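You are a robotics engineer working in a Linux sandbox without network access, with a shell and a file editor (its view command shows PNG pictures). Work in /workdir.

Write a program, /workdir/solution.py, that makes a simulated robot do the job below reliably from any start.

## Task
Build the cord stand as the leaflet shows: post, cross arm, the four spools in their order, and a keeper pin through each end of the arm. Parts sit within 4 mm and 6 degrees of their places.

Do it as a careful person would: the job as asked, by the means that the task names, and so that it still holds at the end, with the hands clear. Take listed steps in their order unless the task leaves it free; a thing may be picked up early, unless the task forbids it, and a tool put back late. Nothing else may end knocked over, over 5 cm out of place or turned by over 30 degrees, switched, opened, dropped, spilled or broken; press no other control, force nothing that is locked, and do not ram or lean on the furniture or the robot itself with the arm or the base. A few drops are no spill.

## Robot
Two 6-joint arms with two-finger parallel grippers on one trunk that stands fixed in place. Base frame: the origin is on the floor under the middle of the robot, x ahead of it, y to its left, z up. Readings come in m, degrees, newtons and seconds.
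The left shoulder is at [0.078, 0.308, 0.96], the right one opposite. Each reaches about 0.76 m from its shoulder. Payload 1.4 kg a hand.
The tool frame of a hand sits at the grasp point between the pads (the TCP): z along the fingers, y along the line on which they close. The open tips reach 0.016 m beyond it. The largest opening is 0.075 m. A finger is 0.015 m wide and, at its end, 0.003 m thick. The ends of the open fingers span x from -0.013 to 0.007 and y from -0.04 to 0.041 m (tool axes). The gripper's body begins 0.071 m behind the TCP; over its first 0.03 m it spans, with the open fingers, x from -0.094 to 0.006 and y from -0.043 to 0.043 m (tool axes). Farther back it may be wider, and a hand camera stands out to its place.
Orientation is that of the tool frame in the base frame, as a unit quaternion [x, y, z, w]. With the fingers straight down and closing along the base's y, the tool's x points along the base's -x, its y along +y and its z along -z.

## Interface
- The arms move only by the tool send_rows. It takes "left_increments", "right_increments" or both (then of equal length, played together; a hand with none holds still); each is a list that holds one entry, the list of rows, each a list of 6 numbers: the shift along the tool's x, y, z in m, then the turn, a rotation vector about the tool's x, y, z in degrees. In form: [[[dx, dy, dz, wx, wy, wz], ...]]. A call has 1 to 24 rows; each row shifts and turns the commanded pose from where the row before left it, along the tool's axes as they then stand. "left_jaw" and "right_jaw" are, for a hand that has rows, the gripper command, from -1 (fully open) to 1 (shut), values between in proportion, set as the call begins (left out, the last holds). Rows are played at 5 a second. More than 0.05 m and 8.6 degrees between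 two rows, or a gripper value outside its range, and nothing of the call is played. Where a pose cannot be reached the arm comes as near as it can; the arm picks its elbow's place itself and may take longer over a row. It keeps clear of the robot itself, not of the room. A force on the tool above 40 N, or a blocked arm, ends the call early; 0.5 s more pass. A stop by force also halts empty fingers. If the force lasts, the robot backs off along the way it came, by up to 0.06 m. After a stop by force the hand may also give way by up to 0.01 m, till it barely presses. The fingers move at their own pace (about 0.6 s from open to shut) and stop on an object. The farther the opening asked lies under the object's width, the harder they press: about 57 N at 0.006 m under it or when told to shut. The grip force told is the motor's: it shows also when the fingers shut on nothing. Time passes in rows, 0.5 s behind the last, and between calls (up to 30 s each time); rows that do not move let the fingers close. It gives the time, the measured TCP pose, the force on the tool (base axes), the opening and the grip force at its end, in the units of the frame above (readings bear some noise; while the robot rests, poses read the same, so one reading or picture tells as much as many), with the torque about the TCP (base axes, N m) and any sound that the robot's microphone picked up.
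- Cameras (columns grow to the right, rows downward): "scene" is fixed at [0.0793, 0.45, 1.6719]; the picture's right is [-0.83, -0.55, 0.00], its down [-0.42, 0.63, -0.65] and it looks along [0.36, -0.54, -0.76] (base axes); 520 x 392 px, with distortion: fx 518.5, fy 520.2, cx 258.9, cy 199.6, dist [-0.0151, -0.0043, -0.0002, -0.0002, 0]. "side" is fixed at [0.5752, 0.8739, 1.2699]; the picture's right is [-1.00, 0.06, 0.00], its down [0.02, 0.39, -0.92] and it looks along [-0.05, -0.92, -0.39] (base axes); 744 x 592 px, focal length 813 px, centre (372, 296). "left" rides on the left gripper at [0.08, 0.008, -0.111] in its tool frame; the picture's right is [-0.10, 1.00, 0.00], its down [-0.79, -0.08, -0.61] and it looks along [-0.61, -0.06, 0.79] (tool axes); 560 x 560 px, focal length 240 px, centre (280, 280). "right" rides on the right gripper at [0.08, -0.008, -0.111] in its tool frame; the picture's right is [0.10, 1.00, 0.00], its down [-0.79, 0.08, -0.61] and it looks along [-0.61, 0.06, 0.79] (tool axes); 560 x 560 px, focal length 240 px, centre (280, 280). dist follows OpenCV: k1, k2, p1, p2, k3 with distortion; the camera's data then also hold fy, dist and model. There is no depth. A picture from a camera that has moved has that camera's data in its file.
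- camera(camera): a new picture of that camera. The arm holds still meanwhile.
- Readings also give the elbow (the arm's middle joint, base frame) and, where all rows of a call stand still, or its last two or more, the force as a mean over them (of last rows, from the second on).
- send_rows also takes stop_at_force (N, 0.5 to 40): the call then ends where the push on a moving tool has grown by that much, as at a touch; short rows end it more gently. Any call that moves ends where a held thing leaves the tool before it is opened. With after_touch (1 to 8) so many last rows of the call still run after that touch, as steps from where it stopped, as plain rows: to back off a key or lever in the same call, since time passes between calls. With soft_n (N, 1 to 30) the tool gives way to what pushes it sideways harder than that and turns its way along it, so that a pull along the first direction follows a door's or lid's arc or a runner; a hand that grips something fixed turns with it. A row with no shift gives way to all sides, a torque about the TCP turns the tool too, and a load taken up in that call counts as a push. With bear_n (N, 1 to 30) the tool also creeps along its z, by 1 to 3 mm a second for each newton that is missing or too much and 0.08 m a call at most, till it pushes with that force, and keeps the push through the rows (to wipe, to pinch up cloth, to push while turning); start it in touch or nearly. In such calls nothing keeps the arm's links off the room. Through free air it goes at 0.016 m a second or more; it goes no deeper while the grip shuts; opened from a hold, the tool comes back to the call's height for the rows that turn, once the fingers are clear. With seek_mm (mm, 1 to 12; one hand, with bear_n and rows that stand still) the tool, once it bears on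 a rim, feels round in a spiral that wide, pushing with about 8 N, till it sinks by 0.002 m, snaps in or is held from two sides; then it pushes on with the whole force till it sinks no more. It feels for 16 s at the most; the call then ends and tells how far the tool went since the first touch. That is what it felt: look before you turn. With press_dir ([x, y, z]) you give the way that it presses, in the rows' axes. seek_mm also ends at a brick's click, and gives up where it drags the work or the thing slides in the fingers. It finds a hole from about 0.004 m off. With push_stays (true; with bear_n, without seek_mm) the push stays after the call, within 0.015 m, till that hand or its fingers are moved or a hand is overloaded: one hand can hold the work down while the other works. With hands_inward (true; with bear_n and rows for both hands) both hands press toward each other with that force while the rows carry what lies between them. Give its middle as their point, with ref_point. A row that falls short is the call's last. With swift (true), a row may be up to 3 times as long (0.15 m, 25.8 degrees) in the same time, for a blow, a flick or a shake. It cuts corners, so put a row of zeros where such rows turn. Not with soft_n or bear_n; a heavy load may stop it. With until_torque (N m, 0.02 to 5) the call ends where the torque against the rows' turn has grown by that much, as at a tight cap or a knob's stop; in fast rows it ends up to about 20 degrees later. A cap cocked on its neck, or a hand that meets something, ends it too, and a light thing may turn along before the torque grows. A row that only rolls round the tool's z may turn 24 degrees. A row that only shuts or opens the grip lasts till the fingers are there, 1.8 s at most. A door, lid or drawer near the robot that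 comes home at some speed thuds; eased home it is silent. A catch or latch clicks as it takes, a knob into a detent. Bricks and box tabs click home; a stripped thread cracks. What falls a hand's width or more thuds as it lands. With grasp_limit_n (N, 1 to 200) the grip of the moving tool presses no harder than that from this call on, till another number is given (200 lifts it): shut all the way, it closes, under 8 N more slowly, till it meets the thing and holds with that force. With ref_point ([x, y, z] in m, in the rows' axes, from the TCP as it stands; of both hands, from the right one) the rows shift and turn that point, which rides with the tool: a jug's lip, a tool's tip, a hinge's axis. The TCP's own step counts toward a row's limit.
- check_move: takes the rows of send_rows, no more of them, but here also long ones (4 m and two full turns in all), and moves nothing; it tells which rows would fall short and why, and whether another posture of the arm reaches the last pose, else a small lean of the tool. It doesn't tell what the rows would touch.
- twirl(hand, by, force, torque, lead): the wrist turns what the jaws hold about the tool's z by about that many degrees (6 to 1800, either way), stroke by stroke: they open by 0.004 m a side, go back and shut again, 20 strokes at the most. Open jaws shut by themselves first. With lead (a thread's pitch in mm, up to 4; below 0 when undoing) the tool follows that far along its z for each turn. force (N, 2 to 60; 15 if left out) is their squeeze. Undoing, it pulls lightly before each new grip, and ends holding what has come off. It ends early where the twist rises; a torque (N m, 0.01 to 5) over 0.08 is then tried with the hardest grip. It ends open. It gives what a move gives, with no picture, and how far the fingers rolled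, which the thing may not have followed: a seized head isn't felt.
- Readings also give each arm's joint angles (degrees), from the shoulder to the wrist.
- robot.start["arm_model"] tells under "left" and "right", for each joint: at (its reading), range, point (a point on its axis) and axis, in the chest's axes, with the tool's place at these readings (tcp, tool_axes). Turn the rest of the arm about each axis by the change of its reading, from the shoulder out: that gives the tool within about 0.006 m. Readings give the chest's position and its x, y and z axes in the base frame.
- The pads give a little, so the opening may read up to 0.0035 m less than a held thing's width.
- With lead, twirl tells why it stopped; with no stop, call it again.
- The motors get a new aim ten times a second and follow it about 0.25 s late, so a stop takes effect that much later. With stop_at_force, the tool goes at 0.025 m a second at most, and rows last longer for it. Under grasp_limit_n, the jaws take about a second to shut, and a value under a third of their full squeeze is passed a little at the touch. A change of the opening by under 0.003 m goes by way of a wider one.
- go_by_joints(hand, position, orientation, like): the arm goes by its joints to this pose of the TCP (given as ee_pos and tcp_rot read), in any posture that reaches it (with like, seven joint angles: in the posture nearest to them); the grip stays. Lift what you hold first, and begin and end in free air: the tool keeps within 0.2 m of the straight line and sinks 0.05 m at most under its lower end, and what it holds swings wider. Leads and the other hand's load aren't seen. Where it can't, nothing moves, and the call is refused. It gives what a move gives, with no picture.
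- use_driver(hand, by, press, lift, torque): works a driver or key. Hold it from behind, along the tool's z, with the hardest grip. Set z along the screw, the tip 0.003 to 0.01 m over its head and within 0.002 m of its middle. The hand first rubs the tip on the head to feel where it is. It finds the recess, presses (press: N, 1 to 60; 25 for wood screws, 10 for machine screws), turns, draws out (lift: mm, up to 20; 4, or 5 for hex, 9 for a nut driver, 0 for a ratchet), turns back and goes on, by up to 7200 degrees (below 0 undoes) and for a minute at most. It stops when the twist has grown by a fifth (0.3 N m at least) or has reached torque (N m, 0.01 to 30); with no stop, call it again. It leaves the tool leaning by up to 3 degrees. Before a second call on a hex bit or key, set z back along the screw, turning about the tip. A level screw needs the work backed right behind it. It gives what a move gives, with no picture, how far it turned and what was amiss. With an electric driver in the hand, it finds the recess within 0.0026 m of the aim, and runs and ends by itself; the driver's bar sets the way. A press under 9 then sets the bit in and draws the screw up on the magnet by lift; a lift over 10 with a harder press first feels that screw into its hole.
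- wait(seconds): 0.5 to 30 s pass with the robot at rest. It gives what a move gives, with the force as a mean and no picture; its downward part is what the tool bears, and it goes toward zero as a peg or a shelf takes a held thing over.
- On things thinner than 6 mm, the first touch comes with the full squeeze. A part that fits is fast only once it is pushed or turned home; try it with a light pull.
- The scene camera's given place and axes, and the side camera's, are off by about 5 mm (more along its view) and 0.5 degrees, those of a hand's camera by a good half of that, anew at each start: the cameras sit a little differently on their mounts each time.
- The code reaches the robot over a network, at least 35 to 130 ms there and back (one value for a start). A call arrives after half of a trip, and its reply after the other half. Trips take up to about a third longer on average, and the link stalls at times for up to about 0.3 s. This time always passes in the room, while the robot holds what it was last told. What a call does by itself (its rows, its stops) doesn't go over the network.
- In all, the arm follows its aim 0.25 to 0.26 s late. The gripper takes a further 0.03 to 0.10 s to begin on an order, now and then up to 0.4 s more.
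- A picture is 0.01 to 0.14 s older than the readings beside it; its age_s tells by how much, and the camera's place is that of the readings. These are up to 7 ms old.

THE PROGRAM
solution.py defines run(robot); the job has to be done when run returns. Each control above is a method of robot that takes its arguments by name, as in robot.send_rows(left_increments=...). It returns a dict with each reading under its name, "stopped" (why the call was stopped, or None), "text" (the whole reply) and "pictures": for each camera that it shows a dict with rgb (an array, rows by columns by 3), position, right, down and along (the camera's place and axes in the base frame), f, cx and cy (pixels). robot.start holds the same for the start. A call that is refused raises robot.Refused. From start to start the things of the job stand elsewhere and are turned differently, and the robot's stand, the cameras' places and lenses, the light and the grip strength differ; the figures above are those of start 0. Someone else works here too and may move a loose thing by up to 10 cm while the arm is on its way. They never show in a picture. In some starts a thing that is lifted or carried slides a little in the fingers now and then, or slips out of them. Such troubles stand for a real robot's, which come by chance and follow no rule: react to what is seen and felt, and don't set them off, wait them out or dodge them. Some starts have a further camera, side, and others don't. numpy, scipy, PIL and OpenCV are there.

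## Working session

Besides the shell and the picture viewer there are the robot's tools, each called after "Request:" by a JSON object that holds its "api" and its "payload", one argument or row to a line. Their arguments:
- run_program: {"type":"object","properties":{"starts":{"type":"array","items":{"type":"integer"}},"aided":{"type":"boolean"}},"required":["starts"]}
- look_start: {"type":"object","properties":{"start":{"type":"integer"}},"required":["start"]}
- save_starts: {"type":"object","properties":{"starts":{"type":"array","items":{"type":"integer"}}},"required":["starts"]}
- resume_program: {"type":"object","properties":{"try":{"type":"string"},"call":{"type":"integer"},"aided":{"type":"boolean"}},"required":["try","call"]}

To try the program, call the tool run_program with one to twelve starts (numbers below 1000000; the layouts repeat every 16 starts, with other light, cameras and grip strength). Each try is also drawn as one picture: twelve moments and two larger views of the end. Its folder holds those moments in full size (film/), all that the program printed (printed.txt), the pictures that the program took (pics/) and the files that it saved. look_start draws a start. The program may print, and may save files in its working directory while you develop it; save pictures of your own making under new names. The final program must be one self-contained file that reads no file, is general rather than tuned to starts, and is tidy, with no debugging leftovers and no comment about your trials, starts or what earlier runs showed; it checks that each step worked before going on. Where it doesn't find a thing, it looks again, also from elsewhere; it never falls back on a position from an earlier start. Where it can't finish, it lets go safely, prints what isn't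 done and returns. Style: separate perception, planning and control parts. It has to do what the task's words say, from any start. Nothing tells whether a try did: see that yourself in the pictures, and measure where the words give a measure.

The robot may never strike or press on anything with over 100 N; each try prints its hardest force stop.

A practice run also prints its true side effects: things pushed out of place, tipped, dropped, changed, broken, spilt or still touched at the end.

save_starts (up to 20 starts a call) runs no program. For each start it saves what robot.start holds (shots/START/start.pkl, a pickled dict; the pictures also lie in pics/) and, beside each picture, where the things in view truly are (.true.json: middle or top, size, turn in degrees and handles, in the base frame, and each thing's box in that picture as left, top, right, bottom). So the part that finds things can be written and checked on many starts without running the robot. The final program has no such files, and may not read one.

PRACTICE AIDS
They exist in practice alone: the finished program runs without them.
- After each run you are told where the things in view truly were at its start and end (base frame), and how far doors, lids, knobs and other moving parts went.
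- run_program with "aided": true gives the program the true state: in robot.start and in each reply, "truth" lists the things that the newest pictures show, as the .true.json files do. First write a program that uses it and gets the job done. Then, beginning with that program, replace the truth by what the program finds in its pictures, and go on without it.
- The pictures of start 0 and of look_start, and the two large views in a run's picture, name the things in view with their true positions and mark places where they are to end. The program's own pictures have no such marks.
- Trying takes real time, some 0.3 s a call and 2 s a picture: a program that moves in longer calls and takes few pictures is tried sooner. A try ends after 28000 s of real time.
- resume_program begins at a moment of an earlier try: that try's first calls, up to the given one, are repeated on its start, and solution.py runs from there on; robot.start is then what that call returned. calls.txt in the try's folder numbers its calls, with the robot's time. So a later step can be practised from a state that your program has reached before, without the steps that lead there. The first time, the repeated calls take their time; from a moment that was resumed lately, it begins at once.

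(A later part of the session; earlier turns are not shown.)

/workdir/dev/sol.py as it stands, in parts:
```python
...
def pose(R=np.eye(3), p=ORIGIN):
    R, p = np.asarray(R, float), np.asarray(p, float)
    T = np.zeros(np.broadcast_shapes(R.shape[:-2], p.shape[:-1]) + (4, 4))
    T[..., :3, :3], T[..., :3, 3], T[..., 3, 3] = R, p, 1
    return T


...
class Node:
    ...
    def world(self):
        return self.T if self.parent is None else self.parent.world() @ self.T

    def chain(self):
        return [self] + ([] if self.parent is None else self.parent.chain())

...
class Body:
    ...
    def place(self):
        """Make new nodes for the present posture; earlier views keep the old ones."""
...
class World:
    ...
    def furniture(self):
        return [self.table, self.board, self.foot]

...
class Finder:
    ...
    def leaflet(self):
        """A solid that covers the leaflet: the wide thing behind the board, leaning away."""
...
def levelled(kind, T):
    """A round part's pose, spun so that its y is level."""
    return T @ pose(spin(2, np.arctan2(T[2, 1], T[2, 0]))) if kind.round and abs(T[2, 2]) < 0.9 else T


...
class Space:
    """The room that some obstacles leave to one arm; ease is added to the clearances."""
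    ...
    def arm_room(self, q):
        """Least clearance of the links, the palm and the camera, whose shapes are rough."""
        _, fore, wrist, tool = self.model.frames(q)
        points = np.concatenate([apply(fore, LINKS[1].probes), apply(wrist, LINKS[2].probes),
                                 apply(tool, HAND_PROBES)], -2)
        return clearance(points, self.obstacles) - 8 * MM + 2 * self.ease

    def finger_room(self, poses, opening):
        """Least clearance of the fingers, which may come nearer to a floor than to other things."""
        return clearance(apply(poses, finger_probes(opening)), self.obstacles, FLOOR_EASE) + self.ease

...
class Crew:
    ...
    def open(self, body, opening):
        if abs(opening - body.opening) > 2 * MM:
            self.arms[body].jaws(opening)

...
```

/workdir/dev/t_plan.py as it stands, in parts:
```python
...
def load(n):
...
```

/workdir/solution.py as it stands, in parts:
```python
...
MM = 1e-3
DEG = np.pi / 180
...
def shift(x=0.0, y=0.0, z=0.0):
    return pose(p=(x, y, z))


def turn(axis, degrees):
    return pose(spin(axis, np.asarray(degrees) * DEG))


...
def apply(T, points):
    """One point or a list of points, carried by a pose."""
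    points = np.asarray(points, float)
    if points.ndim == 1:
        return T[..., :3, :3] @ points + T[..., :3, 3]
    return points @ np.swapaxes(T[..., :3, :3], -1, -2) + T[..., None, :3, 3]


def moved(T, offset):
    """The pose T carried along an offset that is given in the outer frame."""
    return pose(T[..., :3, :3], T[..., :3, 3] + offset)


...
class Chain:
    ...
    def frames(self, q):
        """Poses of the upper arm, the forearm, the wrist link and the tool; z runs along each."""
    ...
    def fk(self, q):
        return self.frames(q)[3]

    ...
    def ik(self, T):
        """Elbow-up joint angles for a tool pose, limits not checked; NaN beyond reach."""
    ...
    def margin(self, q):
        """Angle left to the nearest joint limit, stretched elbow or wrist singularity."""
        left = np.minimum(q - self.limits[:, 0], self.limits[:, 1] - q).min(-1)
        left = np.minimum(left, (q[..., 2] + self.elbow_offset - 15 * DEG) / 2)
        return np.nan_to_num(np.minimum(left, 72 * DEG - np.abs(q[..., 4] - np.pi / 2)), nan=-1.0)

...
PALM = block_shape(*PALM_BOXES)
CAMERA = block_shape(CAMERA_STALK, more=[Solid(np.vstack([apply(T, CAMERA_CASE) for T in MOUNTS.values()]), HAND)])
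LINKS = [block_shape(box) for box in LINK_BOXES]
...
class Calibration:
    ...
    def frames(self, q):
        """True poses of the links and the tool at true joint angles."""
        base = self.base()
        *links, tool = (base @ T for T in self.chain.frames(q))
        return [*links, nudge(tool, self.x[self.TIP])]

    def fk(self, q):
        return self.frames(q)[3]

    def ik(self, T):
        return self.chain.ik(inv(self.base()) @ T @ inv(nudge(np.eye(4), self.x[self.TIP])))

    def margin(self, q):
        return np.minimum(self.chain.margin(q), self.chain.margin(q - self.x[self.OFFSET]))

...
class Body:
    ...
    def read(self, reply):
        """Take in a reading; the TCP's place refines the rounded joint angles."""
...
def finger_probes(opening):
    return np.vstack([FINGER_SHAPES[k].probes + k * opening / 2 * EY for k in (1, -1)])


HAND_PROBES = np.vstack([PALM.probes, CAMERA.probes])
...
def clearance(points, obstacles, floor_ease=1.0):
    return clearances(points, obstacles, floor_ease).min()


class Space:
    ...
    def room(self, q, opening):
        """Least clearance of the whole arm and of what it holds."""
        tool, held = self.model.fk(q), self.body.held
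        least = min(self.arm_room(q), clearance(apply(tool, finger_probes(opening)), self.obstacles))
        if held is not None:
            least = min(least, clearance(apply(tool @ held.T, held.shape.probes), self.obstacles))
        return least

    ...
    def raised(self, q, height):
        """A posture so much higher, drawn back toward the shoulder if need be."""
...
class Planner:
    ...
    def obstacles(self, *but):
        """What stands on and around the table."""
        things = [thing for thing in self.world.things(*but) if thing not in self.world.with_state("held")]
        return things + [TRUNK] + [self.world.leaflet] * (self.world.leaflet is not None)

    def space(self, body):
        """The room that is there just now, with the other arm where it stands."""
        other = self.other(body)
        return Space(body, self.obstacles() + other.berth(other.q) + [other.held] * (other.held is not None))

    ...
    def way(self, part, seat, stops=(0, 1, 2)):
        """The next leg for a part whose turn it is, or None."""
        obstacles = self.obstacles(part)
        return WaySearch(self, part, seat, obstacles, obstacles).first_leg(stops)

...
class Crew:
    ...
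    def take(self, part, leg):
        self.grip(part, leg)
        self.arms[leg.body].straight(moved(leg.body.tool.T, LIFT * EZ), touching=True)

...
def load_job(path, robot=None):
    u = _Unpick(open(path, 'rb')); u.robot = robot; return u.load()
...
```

View /workdir/v/ov.png

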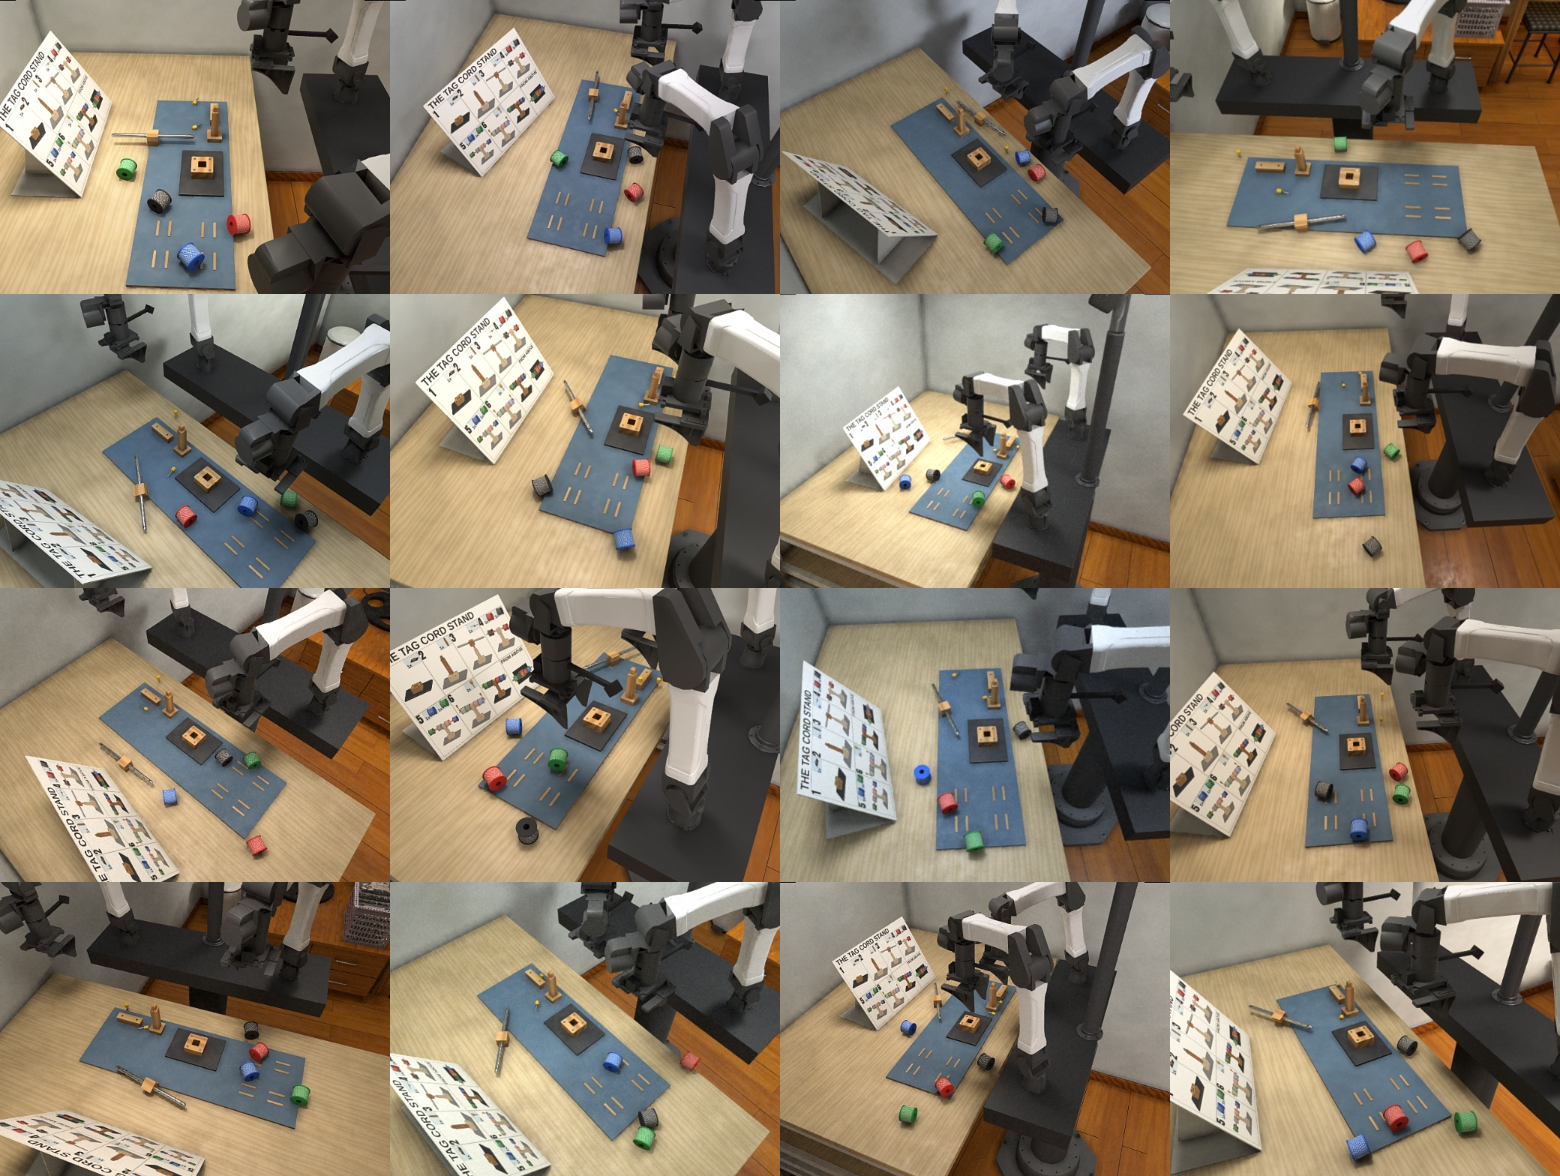

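```bash
cd /workdir; cat > dev/wall.py <<'EOF'
import pickle,numpy as np,cv2,sys,json,glob
sys.path.insert(0,'dev')
ims=[]
for m in (16,26,22,23):
    s=pickle.load(open(f'shots/{m}/start.pkl','rb')); p=s['pictures']['scene']
    tr=json.load(open(glob.glob(f'shots/{m}/**/*scene*.true.json',recursive=True)[0]))
    items=tr if isinstance(tr,list) else tr.get('things',tr)
    b=[t for t in items if 'board' in str(t.get('name'))][0]; c=np.array(b['middle']); print(m,c)
    R=np.array([p['right'],p['down'],p['along']]); im=cv2.resize(p['rgb'][...,::-1],None,fx=1.5,fy=1.5,interpolation=cv2.INTER_CUBIC)
    def px(P):
        L=(np.array(P)-p['position'])@R.T; return 1.5*(L[:,:2]/L[:,2:]*p['f']+(p['cx'],p['cy']))
    for d,col in ((-.6,(0,0,255)),(-.65,(0,255,0)),(-.7,(255,0,0)),(.6,(0,0,255)),(.65,(0,255,0)),(.7,(255,0,0))):
        for P in px([(c[0]+x,c[1]+d,.74) for x in np.arange(-.2,.7,.05)]): cv2.circle(im,tuple(np.int32(P)),1,col,-1)
    for d,col in ((-.15,(0,0,255)),(-.2,(0,255,0)),(-.25,(255,0,0))):
        for P in px([(c[0]+d,c[1]+y,.74) for y in np.arange(-.7,.7,.05)]): cv2.circle(im,tuple(np.int32(P)),1,col,-1)
    ims.append(im)
cv2.imwrite('v/ov.png',np.vstack([np.hstack(ims[k:k+2]) for k in (0,2)]))
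EOF
python dev/wall.py
```

```text
Traceback (most recent call last):
  File "/workdir/dev/wall.py", line 8, in <module>
    b=[t for t in items if 'board' in str(t.get('name'))][0]; c=np.array(b['middle']); print(m,c)
                                                                         ~^^^^^^^^^^
KeyError: 'middle'
```

View /workdir/v/ov.png

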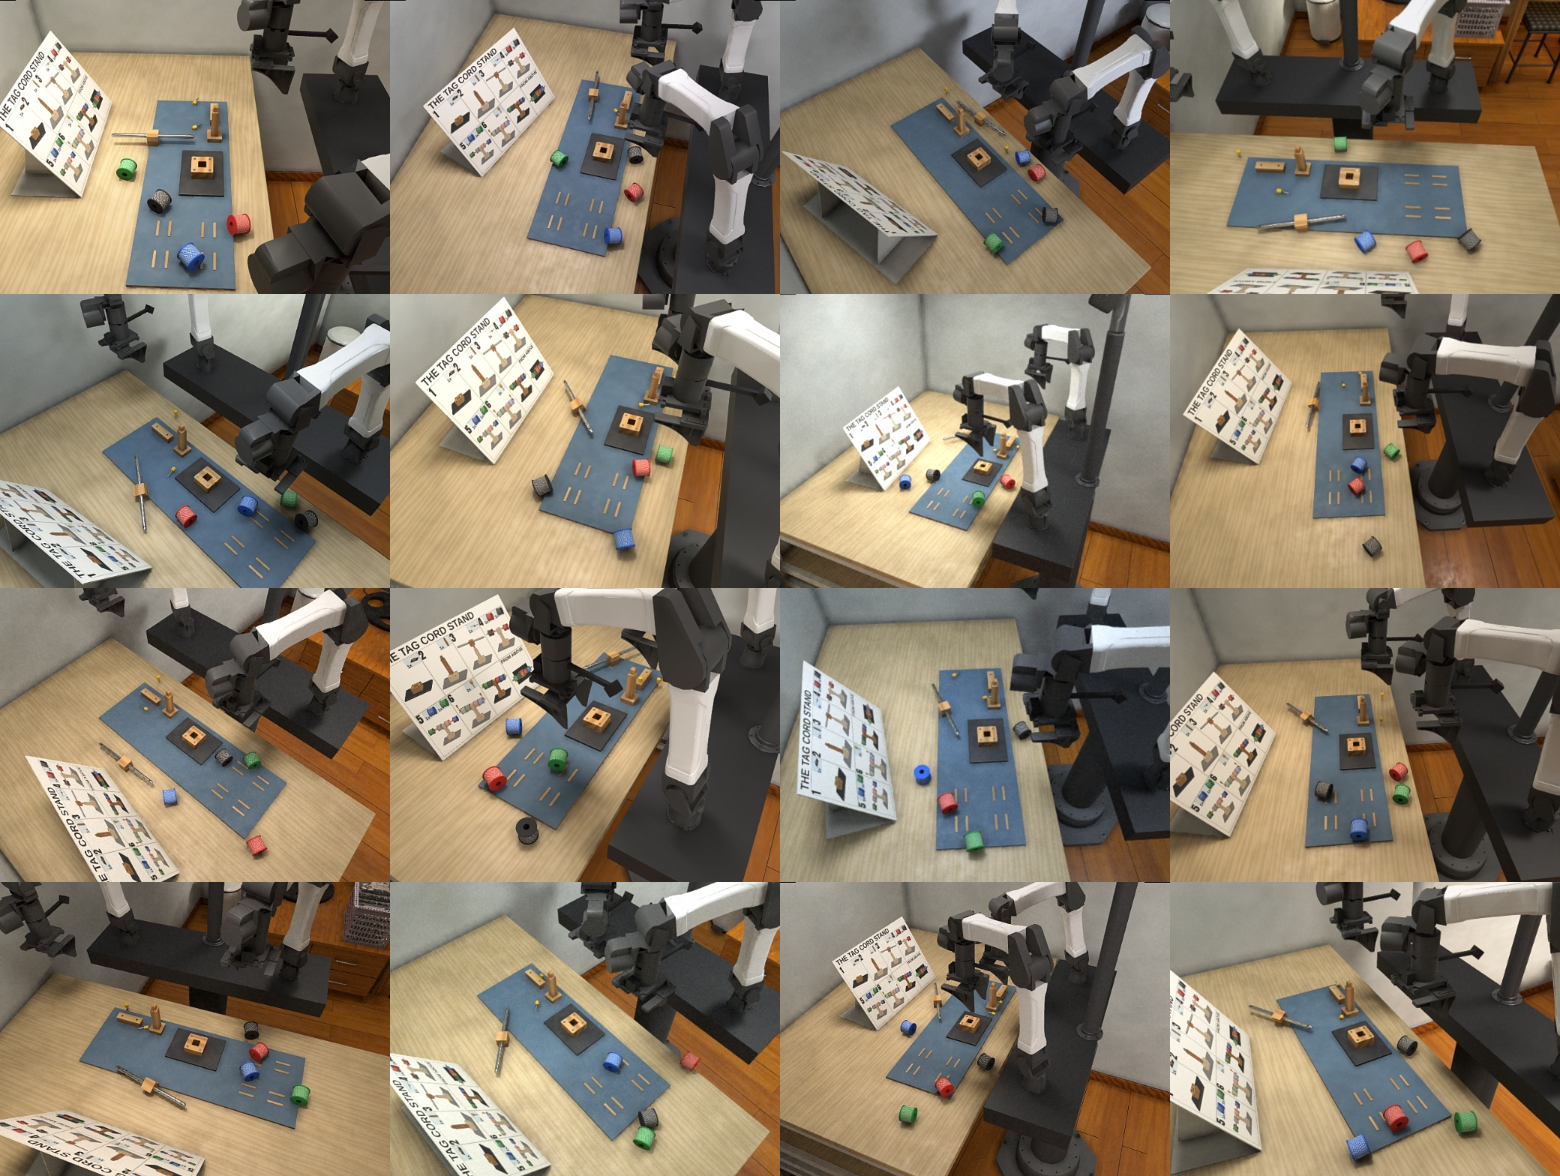

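```bash
cd /workdir; python - <<'EOF'
import json,glob
tr=json.load(open(glob.glob('shots/16/**/*scene*.true.json',recursive=True)[0])); print(str(tr)[-900:])
EOF
sed -i "s/c=np.array(b\['middle'\])/c=np.array(b.get('centre') or b.get('top') or b.get('position') or b.get('pos'))/" dev/wall.py; python dev/wall.py
```

```text
'box': [155, 210, 183, 241]}, {'name': 'blue cord spool', 'centre': [0.505, 0.204, 0.773], 'size': [0.04, 0.048, 0.048], 'yaw': -49.0, 'tilt': 0, 'foot_top_z': [0.749, 0.797], 'box': [236, 323, 273, 361]}, {'name': 'keeper pin', 'centre': [0.504, -0.272, 0.756], 'size': [0.013, 0.013, 0.038], 'yaw': 132.0, 'tilt': 90, 'foot_top_z': [0.749, 0.762], 'box': [256, 165, 270, 174]}, {'name': 'keeper pin', 'centre': [0.512, -0.405, 0.756], 'size': [0.013, 0.013, 0.038], 'yaw': 158.0, 'tilt': 90, 'foot_top_z': [0.749, 0.762], 'box': [256, 131, 265, 140]}, {'name': 'stand foot', 'centre': [0.485, -0.075, 0.767], 'size': [0.17, 0.12, 0.036], 'yaw': -90.0, 'tilt': 0, 'foot_top_z': [0.749, 0.785], 'box': [238, 200, 299, 263]}, {'name': 'blue work board', 'centre': [0.525, -0.075, 0.756], 'size': [0.68, 0.24, 0.033], 'yaw': -90.0, 'tilt': 0, 'foot_top_z': [0.74, 0.773], 'box': [167, 133, 314, 387]}]}
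16 [ 0.525 -0.075  0.756]
26 [0.525 0.075 0.756]
22 [ 0.425 -0.025  0.756]
23 [0.525 0.025 0.756]
```

View /workdir/v/ov.png

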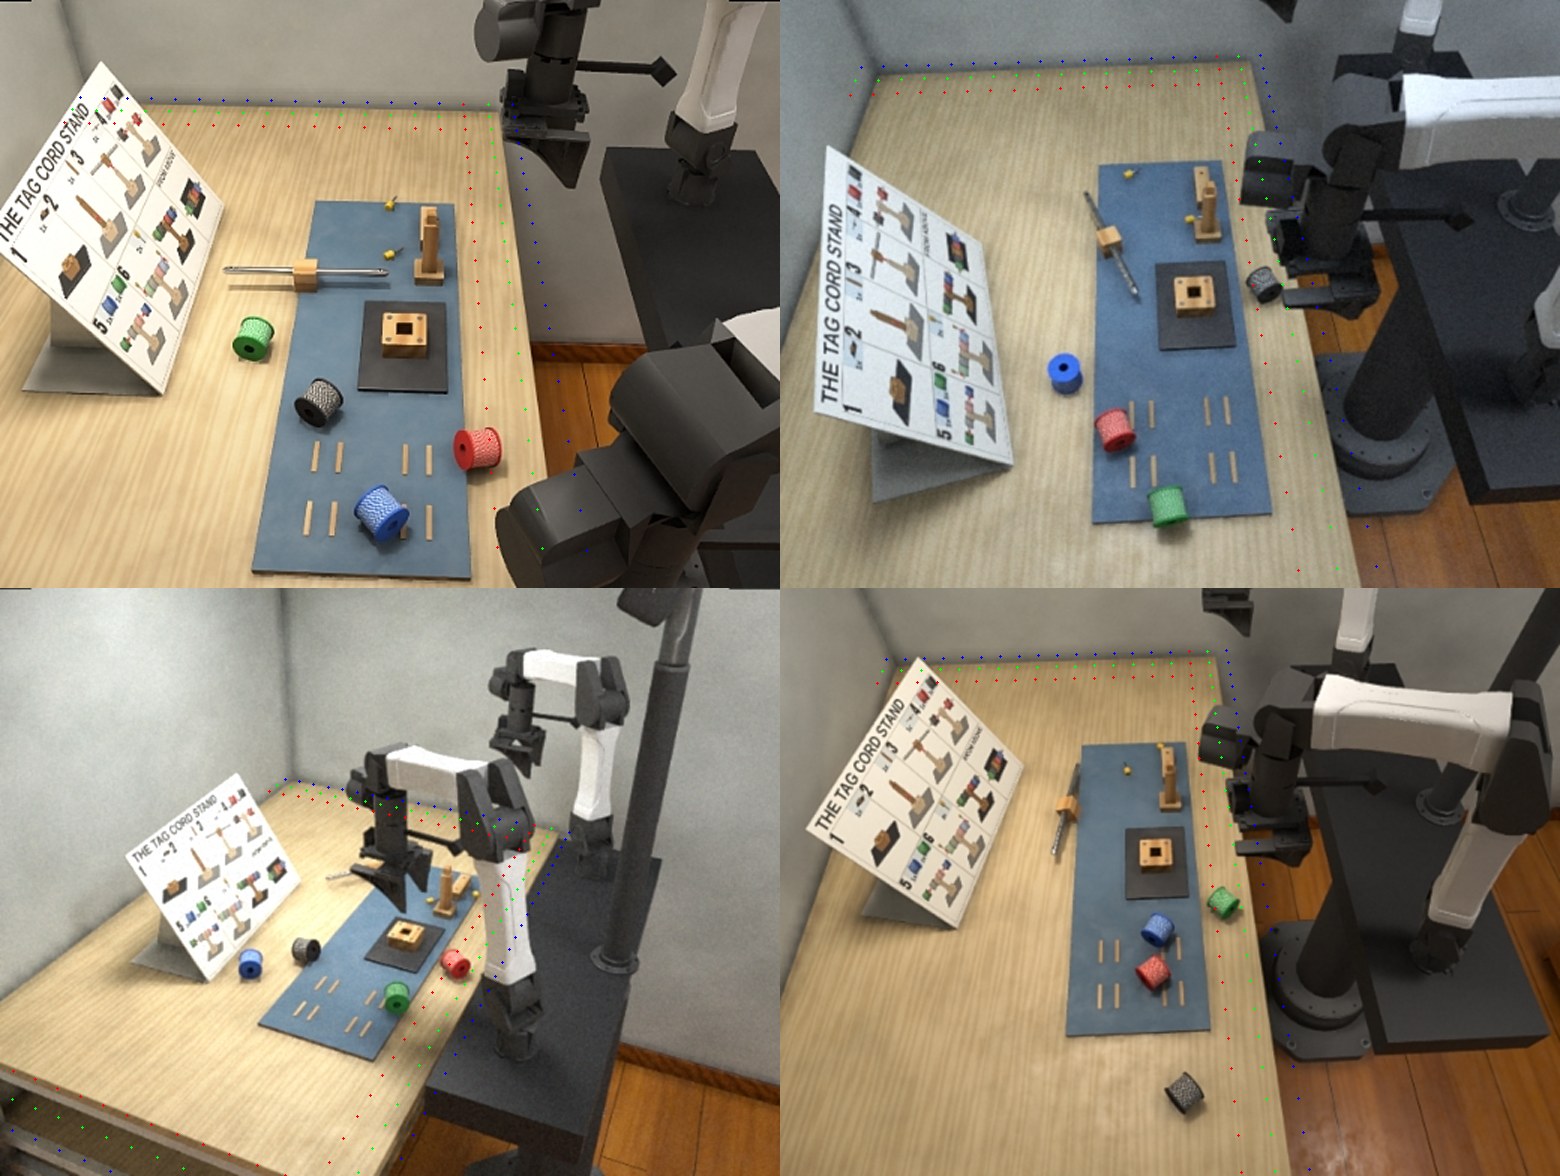

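```bash
cd /workdir; cat > dev/job.py <<'EOF'
import sys,time,numpy as np
g={'__name__':'solution'}
def load_solution(path='/workdir/solution.py'):
    exec(compile(open(path).read(),'solution.py','exec'),g); return g
EOF
cat > dev/t_route.py <<'EOF'
from job import *
globals().update({k:v for k,v in load_solution().items() if k!='__name__'})
def detail(sp,q,opening):
    _,fo,wr,to=sp.model.frames(q); out={}
    for n,T,P in (('fore',fo,LINKS[1].probes),('wrist',wr,LINKS[2].probes),('palm',to,PALM.probes),('cam',to,CAMERA.probes),('fing',to,finger_probes(opening))):
        c=[clearance(apply(T,P)[None],[o]) for o in sp.obstacles]; k=int(np.argmin(c))
        if c[k]<.024: out[n]=(getattr(sp.obstacles[k],'name',k),round(c[k]*1000,1))
    return out
J=load_job('/workdir/v/play_012_start52/job_174_t.pkl'); P=J.planner; seat=P.seats[4]; leg=P.way(seat.parts[0],seat); b=leg.body; sp=P.space(b)
goal=b.model.ik(moved(leg.take.tool,leg.take.away))
print('52',b.side,b.q/DEG,goal/DEG,b.opening,leg.take.opening,b.tool.T[:3,3]/MM,b.model.fk(goal)[:3,3]/MM)
print(detail(sp,b.q,b.opening),detail(sp,goal,b.opening),b.model.margin(b.q)/DEG,b.model.margin(goal)/DEG)
for h in (.04,.09,.15): print(h,detail(sp,sp.raised(b.q,h),b.opening),detail(sp,sp.raised(goal,h),b.opening))
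J=load_job('/workdir/v/play_012_start58/job_289_t.pkl'); P=J.planner; b=P.bodies['left']; sp=P.space(b)
goal=b.model.ik(shift(0.27, 0.49, 1.0) @ turn(2, 25) @ turn(1, 180))
print('58',b.side,b.q/DEG,goal/DEG,b.opening,b.tool.T[:3,3]/MM,P.bodies['right'].tool.T[:3,3]/MM,P.bodies['right'].q/DEG)
print(detail(sp,b.q,b.opening),detail(sp,goal,b.opening),b.model.margin(b.q)/DEG,b.model.margin(goal)/DEG)
for h in (.04,.09,.15): print(h,detail(sp,sp.raised(b.q,h),b.opening),detail(sp,sp.raised(goal,h),b.opening))
t=time.time()
for k in range(20): sp.room(np.array([b.q]*3),b.opening)
print((time.time()-t)/20, len(LINKS[1].probes),len(LINKS[2].probes),len(HAND_PROBES),len(finger_probes(0)))
EOF
cd dev; python t_route.py
```

```text
52 left [ 64.6  20.6 107.7  37.5 138.7 -26.8] [  8.2  21.8 118.3  34.5  70.7  28.2] 0.067 0.052 [347.1  54.5 935.2] [363.7 190.6 834.5]
{} {'fing': ('cross arm', np.float64(9.6))} 19.228223089225953 44.70642481085256
0.04 {} {'fing': ('cross arm', np.float64(8.4))}
0.09 {} {'fing': ('cross arm', np.float64(22.5))}
0.15 {} {}
58 left [ 30.    9.8 157.9 -54.3 120.4 101.5] [-38.6  12.7  87.3  80.9  90.3 -13.7] 0.0643 [426.  146.  913.1] [ 434.9   84.7 1045.7] [  45.3   24.1   76.8   38.2   79.5 -100.8]
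{} {} 16.50305550391703 7.147615901801126
0.04 {'wrist': (16, np.float64(23.7)), 'palm': (16, np.float64(14.3)), 'cam': (16, np.float64(18.2)), 'fing': (16, np.float64(14.1))} {}
0.09 {'wrist': (16, np.float64(22.4)), 'palm': (16, np.float64(12.0)), 'cam': (16, np.float64(-18.2)), 'fing': (16, np.float64(-5.0))} {}
0.15 {'wrist': (16, np.float64(22.3)), 'palm': (16, np.float64(-10.8)), 'cam': (16, np.float64(-35.3)), 'fing': (16, np.float64(-8.8))} {}
0.0029674887657165526 264 136 198 502
```

```bash
cd /workdir/dev; cat > t_far.py <<'EOF'
from job import *
globals().update({k:v for k,v in load_solution().items() if k!='__name__'})
exec(open('t_route.py').read().split("J=load_job")[0].split("\n",2)[2])
J=load_job('/workdir/v/play_012_start48/job_271_t.pkl'); P=J.planner; W=J.world; part=W.spools[3]; part.state='loose'
print(part.T[:3,3]/MM, part.T[:3,2],W.board.T[:3,3]/MM)
print(apply(W.leaflet.world(),W.leaflet.shape.corners[:len(W.leaflet.shape.corners)//3])/MM)
print('leaflet dist',clearance(apply(part.T,part.shape.probes)[None],[W.leaflet])/MM)
print(P.way(part,P.seats[5]))
W.leaflet=None
leg=P.way(part,P.seats[5]); print(leg and (leg.cost,leg.take.cost,leg.width,leg.take.tool[:3,2],leg.body.model.ik(leg.take.tool)/DEG))
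EOF
python t_far.py; grep -n "find" ../runs/012_start48/notes.txt | tail -5; ls ../runs/012_start48/pics | tail -3
```

```text
[ 783.  -296.9  764.3] [ 0.  1. -0.] [524.7 -70.6 748.9]
[[ 880.8 -174.2  739.9]
 [ 808.8 -174.3  739.9]
 [ 809.1 -394.3  739.9]
 [ 817.1 -398.3  739.9]
 [ 837.1 -402.2  739.9]
 [ 861.1 -406.2  739.9]
 [ 881.1 -406.2  739.9]]
leaflet dist 9.403462359850373
None
None
169:[279  530s p92] find green spool  True [ 258.1 -226.3   14.9]
173:[281  530s p94] find green spool  True [ 258.2 -226.3   15. ]
177:[283  530s p96] find green spool  True [ 258.  -226.4   15.2]
181:[285  530s p98] find green spool  True [ 258.1 -226.    16. ]
185:[287  530s p100] find green spool  True [ 258.2 -226.3   15. ]
323_scene.png
324_side.json
324_side.png
```

```bash
cd /workdir/dev; cat >> t_far.py <<'EOF'
J=load_job('/workdir/v/play_012_start48/job_271_t.pkl'); P=J.planner; W=J.world; part=W.spools[3]; part.state='loose'
body=P.bodies['right']; place=levelled(part.kind,part.T); sp=Space(body,P.obstacles(part)); sp2=Space(body,W.furniture())
print(body.model.x[12:18]/DEG, body.chain.upper, body.chain.fore, body.chain.wrist, body.chain.tcp, body.chain.elbow_offset/DEG, body.chain.base)
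for tilt in (60,75,90,105,120):
  for short in (9,12,14.6,17):
        G=turn(1,180+tilt)@pose(p=-np.array((0,0,short))*MM)
        for k in range(0,360,5):
         for flip in (0,180):
          tool=place@turn(2,k)@turn(0,flip)@G
          if tool[2,2]>-.2: continue
          q=body.model.ik(tool); m=body.model.margin(q)
          if m>-3*DEG:
              f=sp.finger_room(tool[None],.049); f2=sp2.finger_room(tool[None],.049); a=sp.arm_room(q[None])
              if f2>-8*MM and a>-5*MM: print(tilt,short,'tilt',round(np.degrees(np.arccos(-tool[2,2]))),np.round(q/DEG),'m',round(m/DEG,1),'f',round(f/MM,1),round(f2/MM,1),'arm',round(a/MM,1))
EOF
python t_far.py | tail -n +12
```

```text
[-0.5  0.2  0.3 -3.6 -2.7  2.4] 0.2640028408938056 0.2522223225648356 0.07403819497559276 [ 0.  -0.   0.2] -13.777061645272704 [ 0.1 -0.3  1. ]
60 12 tilt 63 [ -4.  88.  36.  -1.  59. -94.] m 3.7 f -6.8 -6.8 arm 7.1
60 14.6 tilt 70 [  6.  88.  41. -12. 128.  92.] m 6.2 f -7.2 -7.2 arm -2.7
60 14.6 tilt 67 [ -4.  86.  45. -13.  58. -94.] m 8.1 f -5.4 -5.4 arm 1.5
60 14.6 tilt 66 [  6.  89.  34.  -1. 128.  92.] m 2.3 f -3.3 -3.3 arm 4.1
60 14.6 tilt 63 [ -4.  86.  39.  -2.  59. -94.] m 4.8 f -1.5 -1.5 arm 8.3
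60 14.6 tilt 59 [ -4.  91.  24.  12.  59. -94.] m -2.4 f 3.2 3.2 arm 15.2
60 17 tilt 72 [ -4.  86.  50. -23.  58. -94.] m 10.6 f -4.9 -4.9 arm -4.4
60 17 tilt 70 [  6.  87.  43. -13. 128.  92.] m 7.0 f -3.4 -3.4 arm -1.9
60 17 tilt 67 [ -4.  85.  47. -14.  58. -94.] m 8.9 f -1.2 -1.2 arm 2.4
60 17 tilt 66 [  6.  88.  36.  -2. 128.  92.] m 3.3 f 1.1 1.1 arm 5.1
60 17 tilt 63 [ -4.  85.  40.  -3.  59. -94.] m 5.7 f 3.4 3.4 arm 9.4
60 17 tilt 59 [ -4.  89.  28.  11.  59. -94.] m -0.6 f 8.8 8.8 arm 16.4
75 9 tilt 56 [  1.  89.  30.   7.  78. -91.] m 0.4 f -7.2 -7.2 arm 17.0
75 12 tilt 65 [  1.  84.  49. -17.  78. -91.] m 10.1 f -7.4 -7.4 arm 4.8
75 12 tilt 62 [  2.  84.  44.  -7. 108.  89.] m 7.3 f -5.7 -5.7 arm 9.5
75 12 tilt 60 [  1.  84.  44.  -7.  78. -91.] m 7.3 f -3.9 -3.9 arm 12.3
75 12 tilt 57 [  2.  87.  34.   5. 109.  90.] m 2.2 f -1.3 -1.3 arm 17.0
75 12 tilt 56 [  1.  87.  34.   6.  78. -91.] m 2.2 f 0.5 0.5 arm 17.0
75 14.6 tilt 70 [  1.  84.  54. -27.  78. -91.] m 12.5 f -6.0 -6.0 arm -1.7
75 14.6 tilt 67 [  2.  83.  51. -18. 108.  89.] m 11.0 f -4.5 -4.5 arm 3.1
75 14.6 tilt 65 [  1.  83.  51. -18.  78. -91.] m 11.0 f -2.5 -2.5 arm 5.9
75 14.6 tilt 62 [  2.  83.  46.  -8. 109.  89.] m 8.3 f -0.2 -0.2 arm 10.8
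75 14.6 tilt 60 [  1.  83.  46.  -8.  78. -91.] m 8.3 f 1.8 1.8 arm 13.6
75 14.6 tilt 57 [  2.  86.  36.   4. 109.  90.] m 3.5 f 5.0 5.0 arm 17.0
75 14.6 tilt 56 [  1.  85.  36.   5.  78. -91.] m 3.6 f 7.0 7.0 arm 17.0
75 17 tilt 71 [  2.  84.  55. -28. 108.  89.] m 13.1 f -4.6 -4.6 arm -3.8
75 17 tilt 70 [  1.  83.  55. -27.  77. -92.] m 13.2 f -2.4 -2.4 arm -0.9
75 17 tilt 67 [  2.  82.  52. -19. 109.  89.] m 11.7 f -0.2 -0.2 arm 4.0
75 17 tilt 65 [  1.  82.  53. -18.  78. -91.] m 11.8 f 2.0 2.0 arm 6.9
75 17 tilt 62 [  2.  82.  47.  -9. 109.  89.] m 9.1 f 4.9 4.9 arm 11.9
75 17 tilt 60 [  1.  82.  47.  -8.  78. -91.] m 9.1 f 7.2 7.2 arm 14.8
75 17 tilt 57 [  2.  84.  38.   3. 109.  90.] m 4.6 f 10.9 10.9 arm 17.0
75 17 tilt 56 [  1.  84.  38.   4.  78. -91.] m 4.7 f 13.1 13.1 arm 17.0
90 12 tilt 65 [ -3.  86.  46. -16.  89.  87.] m 8.3 f -6.6 -6.6 arm 5.7
90 12 tilt 65 [  6.  88.  42. -14.  97. -89.] m 6.4 f -6.6 -6.6 arm 2.7
90 12 tilt 60 [-3. 86. 39. -5. 89. 87.] m 5.2 f -2.6 -2.6 arm 13.7
90 12 tilt 60 [  6.  89.  35.  -2.  97. -88.] m 2.8 f -2.6 -2.6 arm 10.7
90 12 tilt 55 [-3. 90. 27.  9. 90. 87.] m -1.0 f 2.3 2.3 arm 17.0
90 14.6 tilt 70 [ -3.  86.  51. -26.  89.  87.] m 10.8 f -5.7 -5.7 arm -1.4
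90 14.6 tilt 70 [  6.  88.  47. -24.  97. -90.] m 9.2 f -5.7 -5.7 arm -4.4
90 14.6 tilt 65 [ -3.  85.  48. -16.  89.  87.] m 9.3 f -1.6 -1.6 arm 6.8
90 14.6 tilt 65 [  6.  87.  44. -15.  97. -89.] m 7.5 f -1.7 -1.7 arm 3.8
90 14.6 tilt 60 [-3. 85. 42. -6. 89. 87.] m 6.4 f 3.3 3.3 arm 15.0
90 14.6 tilt 60 [  6.  88.  37.  -4.  97. -88.] m 4.2 f 3.2 3.2 arm 12.0
90 14.6 tilt 55 [-3. 88. 31.  7. 90. 87.] m 0.9 f 9.0 9.0 arm 17.0
90 17 tilt 70 [ -3.  85.  52. -26.  89.  87.] m 11.6 f -2.0 -2.0 arm -0.6
90 17 tilt 70 [  6.  87.  49. -25.  97. -90.] m 10.1 f -2.0 -2.0 arm -3.6
90 17 tilt 65 [ -3.  84.  49. -17.  89.  87.] m 10.1 f 2.9 2.9 arm 7.8
90 17 tilt 65 [  6.  86.  46. -15.  97. -89.] m 8.5 f 2.9 2.9 arm 4.8
90 17 tilt 60 [-3. 84. 44. -7. 89. 87.] m 7.3 f 8.7 8.7 arm 16.2
90 17 tilt 60 [  6.  86.  40.  -5.  97. -88.] m 5.3 f 8.6 8.6 arm 13.2
90 17 tilt 55 [-3. 87. 34.  5. 90. 87.] m 2.3 f 15.2 15.2 arm 17.0
90 17 tilt 55 [  6.  90.  27.   9.  97. -88.] m -1.1 f 15.1 15.1 arm 17.0
105 17 tilt 70 [ -8.  94.  34. -15.  70.  85.] m 2.4 f -2.4 -2.4 arm -4.9
105 17 tilt 65 [-8. 94. 28. -5. 70. 85.] m -0.6 f 1.9 1.9 arm 1.3
```

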